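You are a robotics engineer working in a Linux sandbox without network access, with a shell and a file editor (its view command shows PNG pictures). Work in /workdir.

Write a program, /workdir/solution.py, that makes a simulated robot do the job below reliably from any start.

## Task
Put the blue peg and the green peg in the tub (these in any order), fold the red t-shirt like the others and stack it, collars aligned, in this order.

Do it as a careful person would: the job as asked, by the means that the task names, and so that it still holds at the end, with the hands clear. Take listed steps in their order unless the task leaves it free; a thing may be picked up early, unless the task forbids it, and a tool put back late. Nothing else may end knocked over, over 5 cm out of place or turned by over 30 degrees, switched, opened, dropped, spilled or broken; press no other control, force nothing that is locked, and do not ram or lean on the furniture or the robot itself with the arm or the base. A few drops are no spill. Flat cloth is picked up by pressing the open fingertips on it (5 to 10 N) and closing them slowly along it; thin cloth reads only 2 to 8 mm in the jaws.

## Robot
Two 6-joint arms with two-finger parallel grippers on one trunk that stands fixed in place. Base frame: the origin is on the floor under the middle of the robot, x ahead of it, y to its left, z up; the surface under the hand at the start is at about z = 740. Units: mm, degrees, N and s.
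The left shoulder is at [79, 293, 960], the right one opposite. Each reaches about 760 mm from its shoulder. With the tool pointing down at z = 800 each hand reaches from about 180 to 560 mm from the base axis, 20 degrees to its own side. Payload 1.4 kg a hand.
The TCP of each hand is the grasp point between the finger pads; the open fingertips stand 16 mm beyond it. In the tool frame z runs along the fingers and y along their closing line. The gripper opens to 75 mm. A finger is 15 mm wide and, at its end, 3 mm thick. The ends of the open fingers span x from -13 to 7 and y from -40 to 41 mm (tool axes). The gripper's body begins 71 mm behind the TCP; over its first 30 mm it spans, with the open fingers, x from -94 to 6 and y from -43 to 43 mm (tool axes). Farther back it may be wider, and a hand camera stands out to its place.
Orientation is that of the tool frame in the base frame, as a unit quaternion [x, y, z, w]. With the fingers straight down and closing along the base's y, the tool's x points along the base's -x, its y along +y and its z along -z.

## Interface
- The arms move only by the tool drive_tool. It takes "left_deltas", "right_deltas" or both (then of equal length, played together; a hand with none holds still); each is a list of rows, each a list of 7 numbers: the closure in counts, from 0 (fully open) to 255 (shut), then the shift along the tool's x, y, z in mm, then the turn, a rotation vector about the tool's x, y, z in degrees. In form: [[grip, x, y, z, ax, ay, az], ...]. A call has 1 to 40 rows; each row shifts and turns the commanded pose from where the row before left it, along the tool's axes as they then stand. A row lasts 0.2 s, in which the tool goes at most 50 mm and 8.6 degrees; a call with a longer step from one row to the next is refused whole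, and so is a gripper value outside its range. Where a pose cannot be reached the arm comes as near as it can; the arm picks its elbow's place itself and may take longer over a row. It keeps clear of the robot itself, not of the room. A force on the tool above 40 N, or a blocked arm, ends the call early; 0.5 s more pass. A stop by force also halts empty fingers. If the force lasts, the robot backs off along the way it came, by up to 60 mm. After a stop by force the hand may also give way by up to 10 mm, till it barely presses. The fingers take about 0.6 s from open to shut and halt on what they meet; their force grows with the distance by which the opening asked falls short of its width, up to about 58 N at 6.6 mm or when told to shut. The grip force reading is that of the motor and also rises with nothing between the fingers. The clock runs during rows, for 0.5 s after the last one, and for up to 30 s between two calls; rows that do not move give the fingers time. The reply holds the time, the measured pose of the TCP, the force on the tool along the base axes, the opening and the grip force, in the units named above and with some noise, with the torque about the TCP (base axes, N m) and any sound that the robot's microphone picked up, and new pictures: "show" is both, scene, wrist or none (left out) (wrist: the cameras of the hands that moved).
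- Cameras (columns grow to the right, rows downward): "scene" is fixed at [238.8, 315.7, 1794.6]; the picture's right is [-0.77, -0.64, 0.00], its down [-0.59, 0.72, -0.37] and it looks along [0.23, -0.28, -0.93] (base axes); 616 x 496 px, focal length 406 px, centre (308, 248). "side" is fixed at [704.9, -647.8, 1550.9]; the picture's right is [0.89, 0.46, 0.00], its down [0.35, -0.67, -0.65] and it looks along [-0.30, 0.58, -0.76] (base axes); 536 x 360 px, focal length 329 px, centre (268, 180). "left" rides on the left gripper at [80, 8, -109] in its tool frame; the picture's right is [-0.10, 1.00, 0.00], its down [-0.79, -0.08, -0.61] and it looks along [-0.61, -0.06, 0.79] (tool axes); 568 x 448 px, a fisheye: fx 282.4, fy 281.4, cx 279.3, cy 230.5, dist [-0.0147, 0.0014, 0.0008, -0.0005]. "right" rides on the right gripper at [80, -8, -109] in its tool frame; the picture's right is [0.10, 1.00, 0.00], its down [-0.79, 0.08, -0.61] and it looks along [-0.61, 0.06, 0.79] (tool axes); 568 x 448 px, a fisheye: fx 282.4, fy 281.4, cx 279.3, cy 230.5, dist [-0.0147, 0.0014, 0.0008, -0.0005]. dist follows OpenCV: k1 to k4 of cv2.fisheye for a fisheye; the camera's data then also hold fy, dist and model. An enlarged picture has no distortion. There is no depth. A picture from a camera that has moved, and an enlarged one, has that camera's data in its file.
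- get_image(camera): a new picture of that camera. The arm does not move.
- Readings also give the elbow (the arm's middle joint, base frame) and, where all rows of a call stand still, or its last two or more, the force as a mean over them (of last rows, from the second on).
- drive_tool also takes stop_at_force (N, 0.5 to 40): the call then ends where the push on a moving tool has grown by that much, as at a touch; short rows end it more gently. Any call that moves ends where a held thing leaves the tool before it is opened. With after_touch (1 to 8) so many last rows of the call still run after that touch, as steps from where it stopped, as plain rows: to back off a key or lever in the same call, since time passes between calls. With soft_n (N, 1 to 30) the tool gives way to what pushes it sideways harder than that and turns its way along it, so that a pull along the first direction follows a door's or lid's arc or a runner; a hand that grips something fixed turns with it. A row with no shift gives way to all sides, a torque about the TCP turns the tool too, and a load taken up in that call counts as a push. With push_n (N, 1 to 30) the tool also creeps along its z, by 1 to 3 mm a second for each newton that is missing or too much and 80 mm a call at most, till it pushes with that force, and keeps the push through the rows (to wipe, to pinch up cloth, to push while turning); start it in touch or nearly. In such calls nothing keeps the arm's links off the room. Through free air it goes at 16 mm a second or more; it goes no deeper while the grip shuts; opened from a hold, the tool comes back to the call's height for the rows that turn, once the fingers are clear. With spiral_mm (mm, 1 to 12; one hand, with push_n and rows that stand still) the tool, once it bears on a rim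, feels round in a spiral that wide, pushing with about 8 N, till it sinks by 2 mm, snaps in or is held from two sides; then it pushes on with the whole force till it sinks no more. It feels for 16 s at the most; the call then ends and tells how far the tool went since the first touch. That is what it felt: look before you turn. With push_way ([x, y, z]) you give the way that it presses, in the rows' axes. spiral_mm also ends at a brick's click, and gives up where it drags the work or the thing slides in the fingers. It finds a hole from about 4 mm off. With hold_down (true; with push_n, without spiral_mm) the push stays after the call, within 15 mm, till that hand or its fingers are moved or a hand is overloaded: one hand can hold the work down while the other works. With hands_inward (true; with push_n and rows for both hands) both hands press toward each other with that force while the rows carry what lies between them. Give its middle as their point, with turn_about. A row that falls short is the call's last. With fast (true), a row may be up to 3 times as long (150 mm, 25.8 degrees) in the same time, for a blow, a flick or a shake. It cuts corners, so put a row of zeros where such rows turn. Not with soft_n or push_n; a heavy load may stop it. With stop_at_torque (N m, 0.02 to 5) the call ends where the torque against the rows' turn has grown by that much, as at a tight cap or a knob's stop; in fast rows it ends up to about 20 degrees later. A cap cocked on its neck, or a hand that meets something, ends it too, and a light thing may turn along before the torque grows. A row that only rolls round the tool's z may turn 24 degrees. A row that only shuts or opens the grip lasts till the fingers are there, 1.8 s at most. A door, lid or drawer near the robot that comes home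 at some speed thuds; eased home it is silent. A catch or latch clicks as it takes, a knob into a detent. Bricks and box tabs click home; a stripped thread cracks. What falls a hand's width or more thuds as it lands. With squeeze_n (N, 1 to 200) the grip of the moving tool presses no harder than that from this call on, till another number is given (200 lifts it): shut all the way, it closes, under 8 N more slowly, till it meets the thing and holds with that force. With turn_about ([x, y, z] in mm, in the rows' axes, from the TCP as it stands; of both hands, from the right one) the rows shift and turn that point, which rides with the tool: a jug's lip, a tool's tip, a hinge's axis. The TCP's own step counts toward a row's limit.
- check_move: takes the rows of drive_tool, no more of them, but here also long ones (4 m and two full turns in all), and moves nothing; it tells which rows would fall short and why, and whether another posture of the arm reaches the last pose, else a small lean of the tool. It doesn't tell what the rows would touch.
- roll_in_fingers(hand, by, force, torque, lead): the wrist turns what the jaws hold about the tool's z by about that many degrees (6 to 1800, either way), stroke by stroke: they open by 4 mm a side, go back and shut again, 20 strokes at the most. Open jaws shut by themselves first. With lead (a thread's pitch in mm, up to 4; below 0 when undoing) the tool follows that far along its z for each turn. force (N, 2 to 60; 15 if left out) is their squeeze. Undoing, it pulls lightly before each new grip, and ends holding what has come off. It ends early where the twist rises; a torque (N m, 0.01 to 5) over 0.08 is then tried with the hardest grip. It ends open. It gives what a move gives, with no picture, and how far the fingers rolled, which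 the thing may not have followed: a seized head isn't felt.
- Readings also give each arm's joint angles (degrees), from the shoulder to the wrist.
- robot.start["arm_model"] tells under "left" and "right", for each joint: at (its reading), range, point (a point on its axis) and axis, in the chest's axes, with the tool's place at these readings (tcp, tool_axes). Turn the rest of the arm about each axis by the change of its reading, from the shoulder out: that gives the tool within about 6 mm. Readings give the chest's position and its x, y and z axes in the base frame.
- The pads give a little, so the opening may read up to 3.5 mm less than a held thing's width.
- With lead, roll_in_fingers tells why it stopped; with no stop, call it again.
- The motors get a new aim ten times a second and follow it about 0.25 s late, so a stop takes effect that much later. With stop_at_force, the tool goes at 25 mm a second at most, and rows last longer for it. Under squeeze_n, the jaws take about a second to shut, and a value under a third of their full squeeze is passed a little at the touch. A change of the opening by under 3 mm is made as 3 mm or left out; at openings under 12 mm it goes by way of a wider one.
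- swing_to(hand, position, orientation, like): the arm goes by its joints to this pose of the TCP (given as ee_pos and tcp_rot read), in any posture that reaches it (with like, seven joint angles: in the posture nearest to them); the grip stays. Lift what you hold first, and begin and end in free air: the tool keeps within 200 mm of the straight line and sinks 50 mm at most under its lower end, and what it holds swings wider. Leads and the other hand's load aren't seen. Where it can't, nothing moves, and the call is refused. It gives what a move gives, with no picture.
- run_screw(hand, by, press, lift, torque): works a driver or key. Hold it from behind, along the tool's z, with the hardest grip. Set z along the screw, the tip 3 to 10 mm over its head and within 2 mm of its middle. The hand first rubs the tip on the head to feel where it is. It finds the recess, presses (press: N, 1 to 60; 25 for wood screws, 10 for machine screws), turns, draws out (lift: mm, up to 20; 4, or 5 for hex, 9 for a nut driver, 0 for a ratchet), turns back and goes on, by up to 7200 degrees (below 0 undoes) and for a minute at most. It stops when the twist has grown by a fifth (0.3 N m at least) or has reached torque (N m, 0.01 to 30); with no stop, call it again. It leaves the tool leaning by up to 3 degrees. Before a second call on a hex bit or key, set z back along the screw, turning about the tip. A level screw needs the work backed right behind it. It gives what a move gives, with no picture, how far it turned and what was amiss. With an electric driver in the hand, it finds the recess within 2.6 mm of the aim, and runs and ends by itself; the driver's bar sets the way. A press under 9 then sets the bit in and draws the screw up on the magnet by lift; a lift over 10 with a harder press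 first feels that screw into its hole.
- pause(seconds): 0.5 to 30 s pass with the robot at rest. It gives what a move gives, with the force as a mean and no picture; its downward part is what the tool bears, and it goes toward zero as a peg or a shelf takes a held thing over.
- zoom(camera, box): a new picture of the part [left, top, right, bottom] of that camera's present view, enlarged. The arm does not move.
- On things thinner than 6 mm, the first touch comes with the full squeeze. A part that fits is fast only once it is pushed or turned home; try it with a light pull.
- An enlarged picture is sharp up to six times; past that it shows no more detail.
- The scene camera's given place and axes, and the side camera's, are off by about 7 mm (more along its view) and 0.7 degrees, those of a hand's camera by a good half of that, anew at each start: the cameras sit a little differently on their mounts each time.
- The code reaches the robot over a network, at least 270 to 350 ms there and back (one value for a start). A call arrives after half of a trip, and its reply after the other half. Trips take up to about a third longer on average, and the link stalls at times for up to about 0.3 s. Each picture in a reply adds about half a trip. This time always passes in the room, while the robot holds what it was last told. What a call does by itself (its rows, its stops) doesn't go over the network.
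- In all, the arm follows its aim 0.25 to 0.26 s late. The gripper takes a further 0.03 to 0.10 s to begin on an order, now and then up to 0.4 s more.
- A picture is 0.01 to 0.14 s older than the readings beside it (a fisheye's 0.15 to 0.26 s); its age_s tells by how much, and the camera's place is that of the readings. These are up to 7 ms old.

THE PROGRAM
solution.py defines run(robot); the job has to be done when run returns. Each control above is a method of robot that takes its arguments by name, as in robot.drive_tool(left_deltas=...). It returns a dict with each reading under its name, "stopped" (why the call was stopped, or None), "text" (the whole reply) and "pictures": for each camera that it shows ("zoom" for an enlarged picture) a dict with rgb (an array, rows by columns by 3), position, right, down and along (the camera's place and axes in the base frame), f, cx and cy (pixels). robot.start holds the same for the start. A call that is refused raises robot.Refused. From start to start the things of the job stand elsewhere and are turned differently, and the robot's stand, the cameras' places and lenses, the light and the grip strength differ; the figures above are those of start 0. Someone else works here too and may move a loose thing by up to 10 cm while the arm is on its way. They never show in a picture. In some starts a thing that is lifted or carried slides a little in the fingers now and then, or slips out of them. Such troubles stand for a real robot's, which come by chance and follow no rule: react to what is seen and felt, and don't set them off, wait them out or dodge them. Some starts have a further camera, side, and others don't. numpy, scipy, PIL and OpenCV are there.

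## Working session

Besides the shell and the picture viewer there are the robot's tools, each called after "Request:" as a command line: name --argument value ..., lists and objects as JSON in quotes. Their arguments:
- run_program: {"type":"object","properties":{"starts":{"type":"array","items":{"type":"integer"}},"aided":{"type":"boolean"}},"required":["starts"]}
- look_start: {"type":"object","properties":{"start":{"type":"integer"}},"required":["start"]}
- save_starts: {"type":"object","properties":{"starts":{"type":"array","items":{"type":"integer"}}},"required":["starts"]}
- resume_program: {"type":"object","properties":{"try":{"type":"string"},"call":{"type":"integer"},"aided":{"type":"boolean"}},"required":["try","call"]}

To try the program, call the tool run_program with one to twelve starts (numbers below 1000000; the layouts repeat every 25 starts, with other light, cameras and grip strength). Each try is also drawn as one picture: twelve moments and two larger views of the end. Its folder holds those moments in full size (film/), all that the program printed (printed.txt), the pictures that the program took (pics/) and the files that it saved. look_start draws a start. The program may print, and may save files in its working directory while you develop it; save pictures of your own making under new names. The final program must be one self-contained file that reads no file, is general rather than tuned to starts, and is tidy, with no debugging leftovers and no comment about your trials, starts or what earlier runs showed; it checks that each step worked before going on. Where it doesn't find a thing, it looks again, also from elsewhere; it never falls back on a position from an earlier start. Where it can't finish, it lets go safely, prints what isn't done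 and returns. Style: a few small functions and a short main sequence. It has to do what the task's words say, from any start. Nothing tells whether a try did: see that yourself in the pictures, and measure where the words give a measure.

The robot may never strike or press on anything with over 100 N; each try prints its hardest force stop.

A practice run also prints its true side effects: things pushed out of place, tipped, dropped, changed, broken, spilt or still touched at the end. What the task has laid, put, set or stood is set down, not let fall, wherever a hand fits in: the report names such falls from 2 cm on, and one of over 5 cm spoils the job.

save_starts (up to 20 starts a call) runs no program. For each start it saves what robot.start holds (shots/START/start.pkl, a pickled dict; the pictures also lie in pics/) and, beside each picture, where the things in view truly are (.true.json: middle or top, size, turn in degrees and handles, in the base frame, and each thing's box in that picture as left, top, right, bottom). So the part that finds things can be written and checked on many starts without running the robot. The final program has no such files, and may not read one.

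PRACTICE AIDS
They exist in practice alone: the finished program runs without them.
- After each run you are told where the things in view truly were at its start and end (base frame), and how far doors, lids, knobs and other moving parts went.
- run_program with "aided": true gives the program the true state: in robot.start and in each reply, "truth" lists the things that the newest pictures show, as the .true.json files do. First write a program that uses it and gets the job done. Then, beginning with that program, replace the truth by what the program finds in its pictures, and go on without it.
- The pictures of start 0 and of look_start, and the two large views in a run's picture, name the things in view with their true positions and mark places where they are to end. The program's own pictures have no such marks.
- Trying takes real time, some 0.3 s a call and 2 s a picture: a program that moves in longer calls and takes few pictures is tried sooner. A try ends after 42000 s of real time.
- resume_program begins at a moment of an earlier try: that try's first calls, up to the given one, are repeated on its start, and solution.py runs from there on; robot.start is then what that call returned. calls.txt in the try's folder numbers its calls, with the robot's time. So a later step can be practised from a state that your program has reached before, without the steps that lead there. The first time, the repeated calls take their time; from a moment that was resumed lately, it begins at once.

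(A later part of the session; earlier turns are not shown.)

View /workdir/m0.png

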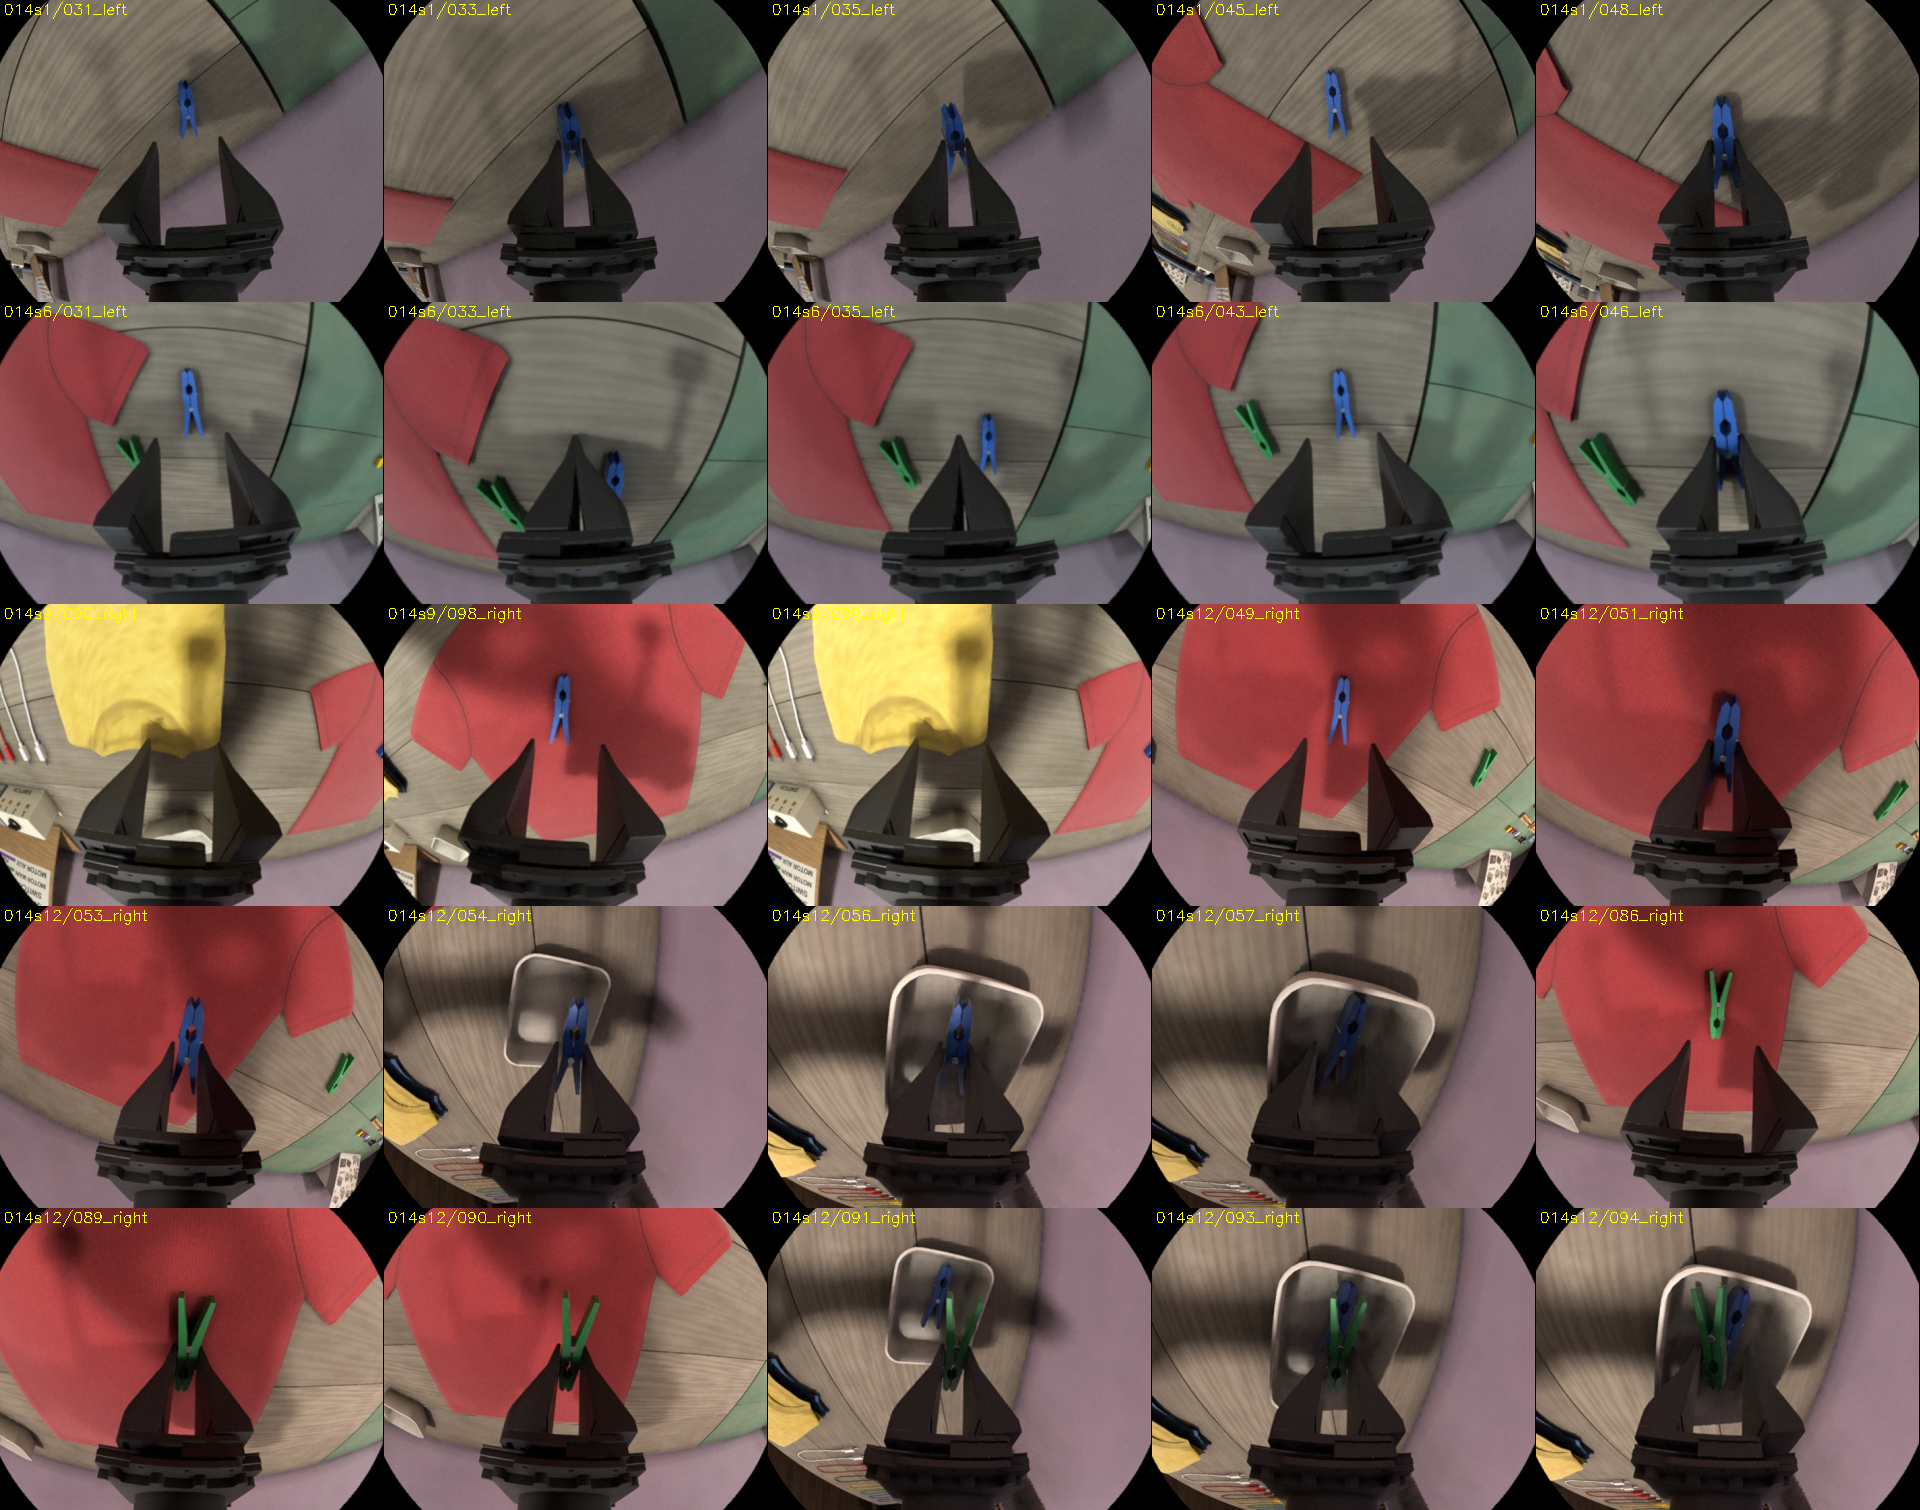

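```bash
cd /workdir/dev; ls -la; cat core.py
```

```text
total 220
drwxr-xr-x 2 agent agent  4096 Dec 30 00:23 .
drwxr-xr-x 8 agent agent  4096 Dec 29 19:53 ..
-rw-r--r-- 1 agent agent  1087 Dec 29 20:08 a1.py
-rw-r--r-- 1 agent agent  3318 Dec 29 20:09 a2.py
-rw-r--r-- 1 agent agent  3769 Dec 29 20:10 a3.py
-rw-r--r-- 1 agent agent  9643 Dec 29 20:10 a3.txt
-rw-r--r-- 1 agent agent   900 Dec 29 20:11 a4.py
-rw-r--r-- 1 agent agent  1141 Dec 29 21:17 a5.py
-rw-r--r-- 1 agent agent   780 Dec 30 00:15 a6.py
-rw-r--r-- 1 agent agent  4112 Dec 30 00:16 a7.py
-rw-r--r-- 1 agent agent  1120 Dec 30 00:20 a8.py
-rw-r--r-- 1 agent agent   660 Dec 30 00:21 a9.py
-rw-r--r-- 1 agent agent  4770 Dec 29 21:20 cloth.py
-rw-r--r-- 1 agent agent 21766 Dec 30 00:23 core.py
-rw-r--r-- 1 agent agent 18911 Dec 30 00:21 core_v1.py
-rw-r--r-- 1 agent agent  3130 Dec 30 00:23 dbg.py
-rw-r--r-- 1 agent agent  1575 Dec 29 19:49 e1.py
-rw-r--r-- 1 agent agent 10001 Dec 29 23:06 e10.py
-rw-r--r-- 1 agent agent  2300 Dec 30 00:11 e11.py
-rw-r--r-- 1 agent agent   809 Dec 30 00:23 e12.py
-rw-r--r-- 1 agent agent   772 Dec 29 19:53 e2.py
-rw-r--r-- 1 agent agent  1490 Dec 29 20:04 e3.py
-rw-r--r-- 1 agent agent  1440 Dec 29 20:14 e4.py
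-rw-r--r-- 1 agent agent  2847 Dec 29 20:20 e5.py
-rw-r--r-- 1 agent agent  3238 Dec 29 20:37 e6.py
-rw-r--r-- 1 agent agent  1244 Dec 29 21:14 e7.py
-rw-r--r-- 1 agent agent  7159 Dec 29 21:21 e8.py
-rw-r--r-- 1 agent agent  7967 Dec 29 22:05 e9.py
-rw-r--r-- 1 agent agent  1599 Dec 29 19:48 kin.py
-rw-r--r-- 1 agent agent  3399 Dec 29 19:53 lib.py
-rwxr-xr-x 1 agent agent   107 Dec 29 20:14 mk.sh
-rw-r--r-- 1 agent agent  9165 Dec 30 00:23 pegs.py
-rwxr-xr-x 1 agent agent   250 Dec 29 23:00 rep.sh
-rw-r--r-- 1 agent agent   922 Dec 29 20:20 sheet.py
-rw-r--r-- 1 agent agent  1057 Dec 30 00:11 t1.py
-rw-r--r-- 1 agent agent  1305 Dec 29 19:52 view.py
from itertools import product

import cv2
import numpy as np
from scipy.ndimage import map_coordinates
from scipy.optimize import least_squares
from scipy.spatial import cKDTree
from scipy.spatial.transform import Rotation

TABLE = 740.0
CLOTH = TABLE + 4.0
MIDDLE = np.array([440.0, 0.0])
UP = np.array([0.0, 0.0, 1.0])
SIDE = {"left": 1, "right": -1}
JOINTS = [0, 1, 3, 4, 5, 6]
FRICTION_LAG = np.radians([0.1, 1.45, 1.0, 1.7, 1.0, 1.0])
STEADY_SAG = np.radians([0.0, 0.05, 0.3, 0.0, 0.0, 0.0])
STIFFNESS = np.array([80.0, 80.0, 80.0, 10.0, 10.0, 10.0]) * 1000  # N mm / rad
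FINGERTIP = np.array([0.0, 0.0, 16.0])
OPEN, SHUT = 75.0, 0.0


class Trouble(Exception):
    """A step did not work."""


def spin(vector):
    return Rotation.from_rotvec(vector).as_matrix()


def unit(vector):
    return vector / np.linalg.norm(vector)


def turn_between(a, b):
    return Rotation.from_matrix(a.T @ b).as_rotvec()


def along(degrees):
    return np.array([np.cos(np.radians(degrees)), np.sin(np.radians(degrees))])


def bearing(vector):
    return np.degrees(np.arctan2(vector[1], vector[0]))


def wrap(degrees, period=360):
    return (degrees + period / 2) % period - period / 2


def at(xy, z):
    return np.array([xy[0], xy[1], z], float)


def attitude(yaw, pitch=0.0, roll=0.0):
    """Fingers down, leaning by pitch towards yaw and by roll to the left of it."""
    lean = Rotation.from_euler("ZXY", [yaw, roll, -pitch], degrees=True)
    return lean.as_matrix() @ np.diag([-1.0, 1.0, -1.0])


def leaning(yaw, toward, degrees):
    """Fingers down at this yaw, then leant over to point toward a bearing."""
    return spin(at(along(toward - 90), 0) * np.radians(degrees)) @ attitude(yaw)


class Arm:
    """Kinematics of one arm, with what is known of its errors and of its present command."""

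    def __init__(self, name, start):
        model, chest = start["arm_model"][name], np.array(start["chest position"])
        self.name = name
        self.zero = np.radians(model["at"])[JOINTS]
        self.limits = np.radians(model["range"])[JOINTS]
        self.points = np.array(model["point"])[JOINTS] + chest
        axes = np.array(model["axis"])[JOINTS]
        self.axes = axes / np.linalg.norm(axes, axis=1, keepdims=True)
        self.tcp = np.array(model["tcp"]) + chest
        self.frame = Rotation.from_matrix(np.array(model["tool_axes"]).T).as_matrix()
        self.base = self.points[0, :2]
        self.joint_error, self.camera_error = np.zeros(6), np.zeros(3)
        self.read(start)
        self.restart(self.reading, OPEN)

    def read(self, reply):
        self.q = np.radians(reply[self.name + "_joint angles"])[JOINTS]
        self.width = reply[self.name + "_grip_width"]
        self.reading = (np.array(reply[self.name + "_ee_pos"]),
                        Rotation.from_quat(reply[self.name + "_tcp_rot"]).as_matrix())

    def restart(self, command, gap):
        """Go on from where the arm stands, under the given commanded TCP pose."""
        self.command, self.lead = command, np.zeros(6)
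        tip, frame = self.pose()
        self.goal = dict(tip=tip, frame=frame, gap=gap, press=0.0)

    def chain(self, q):
        turns = spin(self.axes * (q - self.zero)[:, None])
        frame, shift, points, axes = np.eye(3), np.zeros(3), [], []
        for point, axis, turn in zip(self.points, self.axes, turns):
            points.append(frame @ point + shift)
            axes.append(frame @ axis)
            shift = shift + frame @ (point - turn @ point)
            frame = frame @ turn
        return frame @ self.tcp + shift, frame @ self.frame, np.array(points), np.array(axes)

    def forward(self, q):
        """True fingertip place, tool axes and Jacobian at these joint readings."""
        tcp, frame, points, axes = self.chain(q + self.joint_error)
        tip = tcp + frame @ FINGERTIP
        return tip, frame, np.vstack([np.cross(axes, tip - points).T, axes.T])

    def pose(self):
        return self.forward(self.q)[:2]

    def inverse(self, tip, frame, q=None):
        """Joint readings that bring the fingertips nearest to the pose, and the miss in mm."""
        q = self.zero if q is None else q
        weight = np.array([1, 1, 1, 200, 200, 200])
        for _ in range(40):
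            here, axes, jacobian = self.forward(q)
            miss = np.r_[tip - here, axes @ turn_between(axes, frame)] * weight
            if np.abs(miss).max() < 0.1:
                break
            jacobian = jacobian * weight[:, None]
            step = np.linalg.solve(jacobian.T @ jacobian + 100 * np.eye(6), jacobian.T @ miss)
            q = np.clip(q + step * min(1, 0.4 / np.abs(step).max()), *self.limits.T)
        return q, np.linalg.norm(miss)

    def reaches(self, tip, frame, elbow=32):
        q, miss = self.inverse(tip, frame)
        room = np.minimum(q - self.limits[:, 0], self.limits[:, 1] - q)
        return miss < 1 and q[2] > np.radians(elbow) and room.min() > np.radians(3)

    def least_lean(self, tips, yaw, toward=None, least=0):
        """Tool axes with this yaw, leaning as little as brings all these places into easy reach."""
        for degrees in range(least, 56, 2):
            frame = leaning(yaw, yaw if toward is None else toward, degrees)
            if all(self.reaches(tip, frame) for tip in tips):
                return frame
        raise Trouble(f"the {self.name} hand cannot reach {tips[0].round()}")

    def commands(self, goals):
        """TCP poses to command so that the soft, sticky joints follow these goals."""
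        q, poses = self.q, []
        for goal in goals:
            target, miss = self.inverse(goal["tip"], goal["frame"], q)
            if miss > 5 or target[2] < np.radians(20):
                raise Trouble(f"the {self.name} hand cannot reach {goal['tip'].round()}")
            travel = target - q
            share = np.minimum(1, (travel / np.radians(0.4)) ** 2)
            self.lead = self.lead + share * (FRICTION_LAG * np.sign(travel) - self.lead)
            q = target
            push = -goal["press"] * self.forward(q)[2][2] / STIFFNESS
            self.aim = np.clip(q + self.lead - STEADY_SAG + push, *self.limits.T)
            poses.append(self.chain(self.aim)[:2])
        return poses


def blend(a, b, share):
    goal = {key: a[key] + (b[key] - a[key]) * share for key in ("tip", "gap", "press")}
    return dict(goal, frame=a["frame"] @ spin(turn_between(a["frame"], b["frame"]) * share))


class Rig:
    """The robot, driven by fingertip goals in the calibrated frame."""

    def __init__(self, robot):
        self.robot = robot
        self.arms = {name: Arm(name, robot.start) for name in SIDE}
        self.left, self.right = self.arms["left"], self.arms["right"]
        self.scene = robot.start["pictures"].get("scene") or robot.get_image(camera="scene")["pictures"]["scene"]
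        self.scene_error = np.zeros(6)
        self.parked = set()

    def take(self, reply):
        for arm in self.arms.values():
            arm.read(reply)
        self.reply = reply
        return reply

    def move(self, routes, step=35.0, **options):
        """Lead each arm through its keys (changes of tip, frame, gap, press; rows), in step."""
        goals, last = {arm: [] for arm in routes}, {arm: arm.goal for arm in routes}
        for keys in zip(*routes.values()):
            ends = {arm: {**last[arm], "rows": 1, **key} for arm, key in zip(routes, keys)}
            count = max(max(end["rows"], np.linalg.norm(end["tip"] - last[arm]["tip"]) / end.get("step", step),
                            np.degrees(np.linalg.norm(turn_between(last[arm]["frame"], end["frame"]))) / 6.5)
                        for arm, end in ends.items())
            count = int(np.ceil(count))
            for arm, end in ends.items():
                goals[arm] += [blend(last[arm], end, (i + 1) / count) for i in range(count)]
                last[arm] = goals[arm][-1]
        poses = {arm: arm.commands(goals[arm]) for arm in routes}
        for arm in routes:
            arm.goal = last[arm]
        return self.play(poses, goals, options)

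    def play(self, poses, goals, options):
        rows = {arm: [] for arm in poses}
        for i in range(len(next(iter(poses.values())))):
            parts = max(max(np.linalg.norm(poses[arm][i][0] - arm.command[0]) / 49,
                            np.degrees(np.linalg.norm(turn_between(arm.command[1], poses[arm][i][1]))) / 8.5, 1)
                        for arm in poses)
            parts = int(np.ceil(parts))
            for arm in poses:
                (place, frame), (end, end_frame) = arm.command, poses[arm][i]
                turn = turn_between(frame, end_frame) / parts
                grip = int(round(255 * (1 - goals[arm][i]["gap"] / OPEN)))
                for k in range(parts):
                    shift = (frame @ spin(turn * k)).T @ (end - place) / parts
                    rows[arm].append([grip, *shift.tolist(), *np.degrees(turn).tolist()])
                arm.command = poses[arm][i]
                self.parked.discard(arm)
        total = len(next(iter(rows.values())))
        for first in range(0, total, 40):
            deltas = {arm.name + "_deltas": rows[arm][first:first + 40] for arm in rows}
            reply = self.take(self.robot.drive_tool(**deltas, **(options if first + 40 >= total else {})))
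            if reply["stopped"]:
                for arm in rows:
                    arm.restart(arm.reading, arm.goal["gap"])
                raise Trouble(reply["stopped"])
            if "out of reach" in reply["text"]:
                for arm in rows:
                    self.swing(arm, *arm.pose())
                raise Trouble("a hand fell short of its way")
        return reply

    def swing(self, arm, tip, frame):
        tcp, axes = arm.chain(arm.inverse(tip, frame)[0])[:2]
        self.take(self.robot.swing_to(hand=arm.name, position=tcp.tolist(),
                                      orientation=Rotation.from_matrix(axes).as_quat().tolist()))
        arm.restart((tcp, axes), arm.goal["gap"])
        self.parked.discard(arm)

    def park(self, *arms):
        """Swing the arms out to the sides, clear of the scene camera's view of the table."""
        for arm in arms or self.arms.values():
            if arm not in self.parked:
                side = SIDE[arm.name]
                self.swing(arm, at(arm.base + 300 * along(80 * side), 960), attitude(80 * side))
                self.parked.add(arm)

    def approach(self, arm, xy):
        """Bring a parked arm over the table, short of a place."""
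        if arm in self.parked:
            heading = bearing(xy - arm.base)
            reach = np.clip(np.linalg.norm(xy - arm.base), 300, 380)
            self.swing(arm, at(arm.base + reach * along(heading), 900), attitude(heading))

    def retreat(self, *arms):
        """Draw the hands up and back, and park them."""
        routes = {}
        for arm in arms:
            offset = arm.goal["tip"][:2] - arm.base
            reach, heading = np.clip(np.linalg.norm(offset), 280, 400), bearing(offset)
            if len(arms) > 1:
                heading = SIDE[arm.name] * max(heading * SIDE[arm.name], -20)
            routes[arm] = [dict(tip=at(arm.base + reach * along(heading), 890), frame=attitude(heading))]
        self.move(routes, step=45)
        self.park(*arms)

    def look(self, centre, radius):
        """An enlarged scene picture of the table round this place."""
        corners = [at(centre + radius * along(a), TABLE) for a in range(0, 360, 30)]
        pixels = project(self.scene, np.array(corners))
        size = np.array(self.scene["rgb"].shape[1::-1])
        box = np.r_[np.clip(pixels.min(0), 0, size - 20), np.clip(pixels.max(0), 20, size)]
        picture = self.robot.zoom(camera="scene", box=[int(b) for b in box])["pictures"]["zoom"]
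        return shifted(picture, self.scene_error[:3], spin(self.scene_error[3:]))

    def peek(self, arm, *keys):
        """Move a hand, and give its camera's picture with the camera's calibrated place."""
        picture = self.move({arm: [*keys, dict(rows=2)]}, show="wrist")["pictures"][arm.name]
        return mounted(picture, arm, arm.reading, arm.q)

    def views(self):
        """Pictures of the table: from above first, then from the hands."""
        self.park()
        yield self.look(MIDDLE, 600)
        for arm in self.arms.values():
            for heading in np.array([30, -10, -50]) * SIDE[arm.name]:
                self.swing(arm, at(arm.base + 330 * along(heading), 960), attitude(heading, 15))
                yield self.peek(arm)
            self.park(arm)

    def find(self, finder, name):
        for picture in self.views():
            if found := finder(picture):
                self.park()
                return found
        raise Trouble(f"{name} is nowhere to be seen")


# ---------------------------------------------------------------- cameras

def shifted(picture, shift, turn):
    axes = {key: turn @ np.array(picture[key]) for key in ("right", "down", "along")}
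    return {**picture, **axes, "position": picture["position"] + shift}


def mounted(picture, arm, reading, q):
    tip, frame, _ = arm.forward(q)
    turn = frame @ reading[1].T
    place = tip + frame @ (arm.camera_error - FINGERTIP) + turn @ (picture["position"] - reading[0])
    return shifted(picture, place - picture["position"], turn)


def project(picture, points):
    offset = points - picture["position"]
    x, y, z = (offset @ picture[key] for key in ("right", "down", "along"))
    if picture.get("model") == "fisheye":
        radius = np.hypot(x, y) + 1e-9
        angle = np.arctan2(radius, z)
        z = radius / (angle * np.polyval([*picture["dist"][::-1], 1], angle ** 2))
    return np.stack([picture["cx"] + picture["f"] * x / z,
                     picture["cy"] + picture.get("fy", picture["f"]) * y / z], -1)


def rays(picture, pixels):
    x = (pixels[:, 0] - picture["cx"]) / picture["f"]
    y = (pixels[:, 1] - picture["cy"]) / picture.get("fy", picture["f"])
    z = np.ones_like(x)
    if picture.get("model") == "fisheye":
        angle = radius = np.hypot(x, y) + 1e-9
        for _ in range(4):
            angle = radius / np.polyval([*picture["dist"][::-1], 1], angle ** 2)
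        z = radius / np.tan(angle)
    directions = np.c_[x, y, z] @ np.array([picture["right"], picture["down"], picture["along"]])
    return directions / np.linalg.norm(directions, axis=1, keepdims=True)


def on_plane(picture, pixels, height):
    directions = rays(picture, pixels)
    drop = np.minimum(directions[:, 2:], -1e-3)
    return (picture["position"] + directions * (height - picture["position"][2]) / drop)[:, :2]


def top_view(picture, centre, radius, height, pitch):
    """Colours on a level square round a place, rows along x and columns along y."""
    steps = np.arange(-radius, radius + pitch / 2, pitch)
    x, y = np.meshgrid(centre[0] + steps, centre[1] + steps, indexing="ij")
    pixels = project(picture, np.dstack([x, y, np.full_like(x, height)])).astype(np.float32)
    return cv2.remap(np.ascontiguousarray(picture["rgb"]), pixels, None, cv2.INTER_LINEAR), np.dstack([x, y])


def channels(picture):
    return cv2.split(cv2.GaussianBlur(picture["rgb"].astype(np.float32), (0, 0), 0.8) + 4)


def redness(picture):
    r, g, b = channels(picture)
    return (r - np.maximum(g, 0.8 * b)) / (r + g) - np.maximum(0, (g - b) / (r + g))


def contours(mask):
    found = cv2.findContours(mask.astype(np.uint8), cv2.RETR_EXTERNAL, cv2.CHAIN_APPROX_NONE)[0]
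    return [c[:, 0].astype(float) for c in sorted(found, key=cv2.contourArea, reverse=True)]


def red_contour(picture):
    found = contours(redness(picture) > 0.24)
    if not found:
        raise Trouble("the red t-shirt is not in view")
    return found[0]


def area(outline):
    return cv2.contourArea(outline.astype(np.float32))


def centroid(outline):
    m = cv2.moments(outline.astype(np.float32))
    return np.array([m["m10"], m["m01"]]) / m["m00"]


class Frame:
    """Plane coordinates: u along the heading, v to the left of it."""

    def __init__(self, origin, yaw):
        self.origin, self.yaw = np.array(origin, float), yaw
        self.axes = np.array([along(yaw), along(yaw + 90)])

    def local(self, points):
        return (points - self.origin) @ self.axes.T

    def world(self, u, v):
        return self.origin + np.array([u, v]) @ self.axes


def boxed(outline, yaw):
    """Middle frame and size of the rectangle with this heading round an outline."""
    frame = Frame([0, 0], yaw)
    local = frame.local(outline)
    return Frame(frame.world(*(local.min(0) + local.max(0)) / 2), yaw), np.ptp(local, axis=0)


def mirror_axis(outline):
    """Frame at the centroid of an outline, along its best axis of symmetry."""
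    centre, tree = centroid(outline), cKDTree(outline)

    def misfit(yaw):
        frame = Frame(centre, yaw)
        return tree.query(centre + frame.local(outline[::4]) * [1, -1] @ frame.axes)[0].mean()

    rough = min(range(-90, 90, 3), key=misfit)
    return Frame(centre, min(np.arange(rough - 3, rough + 3, 0.2), key=misfit))


def flat_shirt(outline):
    """Frame of a flat shirt (origin at the collar, u to the hem), with its outline in it."""
    frame = mirror_axis(outline)
    u, v = frame.local(outline).T
    if u[np.abs(v).argmax()] > 0:
        frame, u = Frame(frame.origin, wrap(frame.yaw + 180)), -u
    frame = Frame(frame.world(u.min(), 0), frame.yaw)
    return frame, frame.local(outline)


# ---------------------------------------------------------------- calibration

def edge_pixels(picture):
    """Points of the shirt's outline where it borders on bare table."""
    pixels = red_contour(picture)
    cols, rows = pixels.astype(int).T
    down, right = np.gradient(cv2.GaussianBlur(redness(picture), (0, 0), 1.5))
    outward = -np.c_[right[rows, cols], down[rows, cols]]
    outward /= np.linalg.norm(outward, axis=1, keepdims=True) + 1e-9
    size = np.array(picture["rgb"].shape[1::-1])
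    beyond = np.clip(pixels + 5 * outward, 0, size - 1).astype(int)
    r, g, b = cv2.GaussianBlur(picture["rgb"], (0, 0), 1)[beyond[:, 1], beyond[:, 0]].astype(float).T
    clear = (r > 55) & (r > 1.03 * b) & (r < 1.5 * g) & (pixels.min(1) > 5) & ((size - pixels).min(1) > 6)
    return (pixels + 0.5 * outward)[clear]


def fit_errors(rig, overview, views):
    """Fit camera and joint errors so that all pictures agree on the shirt's outline."""
    margin = 150
    mask = np.zeros(np.add(overview["rgb"].shape[:2], 2 * margin), np.uint8)
    cv2.fillPoly(mask, [red_contour(overview).astype(np.int32) + margin], 1)
    distance = cv2.distanceTransform(1 - mask, cv2.DIST_L2, 5) - cv2.distanceTransform(mask, cv2.DIST_L2, 5)
    distance = cv2.GaussianBlur(distance - 0.5 * np.sign(distance), (0, 0), 1)
    distance *= (overview["position"][2] - TABLE) / overview["f"]
    spread = np.r_[5, 5, 8, np.radians([0.5] * 3), np.tile(np.r_[np.radians([0.5, 0.3, 0.4, 2, 2, 2]), 3.5, 3.5, 3.5], 2)]

    def residuals(x, scale):
        errors = x * spread
        rig.scene_error = errors[:6]
        for arm, own in zip(rig.arms.values(), errors[6:].reshape(2, 9)):
            arm.joint_error, arm.camera_error = own[:6], own[6:]
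        scene, misses = shifted(overview, errors[:3], spin(errors[3:6])), []
        for arm, reading, q, picture, pixels, weights in views:
            points = on_plane(mounted(picture, arm, reading, q), pixels, CLOTH)
            seen = project(scene, np.c_[points, np.full(len(points), CLOTH)]) + margin
            misses.append(weights * map_coordinates(distance, seen.T[::-1], order=1, mode="nearest"))
        misses = np.concatenate(misses)
        return np.r_[np.sign(misses) * scale * np.sqrt(np.log1p((misses / scale) ** 2)) / 3, x]

    x = np.zeros(len(spread))
    for scale in (6.0, 1.5):
        x = least_squares(residuals, x, args=(scale,), max_nfev=12).x
    return 3 * np.median(np.abs(residuals(x, 1e3)[:-len(x)]))


def calibrate(rig):
    rig.park()
    overview = rig.look(MIDDLE, 400)
    shirt, _ = flat_shirt(on_plane(overview, red_contour(overview), CLOTH))
    views = []
    for arm in rig.arms.values():
        side = SIDE[arm.name]
        rig.swing(arm, at(arm.base + [320, 0], 920), attitude(0))
        for u, v, z, yaw in ((200, 230, 850, 0), (350, 130, 810, 0), (230, 30, 810, -20),
                             (130, -140, 810, -55), (70, 70, 830, -80), (120, 170, 880, -40)):
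            tip = at(shirt.world(u, v * side), z)
            try:
                frame = arm.least_lean([tip], yaw * side, least=6)
                rig.move({arm: [dict(tip=tip, frame=frame), dict(rows=2)]}, show="wrist")
            except Trouble:
                continue
            picture = rig.reply["pictures"][arm.name]
            pixels = edge_pixels(picture)[::5]
            steepness = -rays(picture, pixels)[:, 2]
            pixels, steepness = pixels[steepness > 0.2], steepness[steepness > 0.2]
            blur = (picture["position"][2] - TABLE) / steepness ** 2 / picture["f"]
            views.append((arm, arm.reading, arm.q, picture, pixels, 1 / (1 + blur)))
        rig.park(arm)
    return fit_errors(rig, overview, views)


def follow(frame, marks, outline):
    """Move the frame so that the marks (in its coordinates) lie on the outline again."""
    tree = cKDTree(outline)

    def misses(x):
        moved = Frame(frame.origin + x[:2], frame.yaw + x[2] / 4)
        return np.r_[tree.query(moved.origin + marks @ moved.axes, k=2)[0].mean(1), 0.05 * x]

    x = np.zeros(3)
    for scale in (10.0, 2.0):
        x = least_squares(misses, x + 1e-3, loss="cauchy", f_scale=scale, x_scale=5, diff_step=None).x
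    return Frame(frame.origin + x[:2], frame.yaw + x[2] / 4)
```

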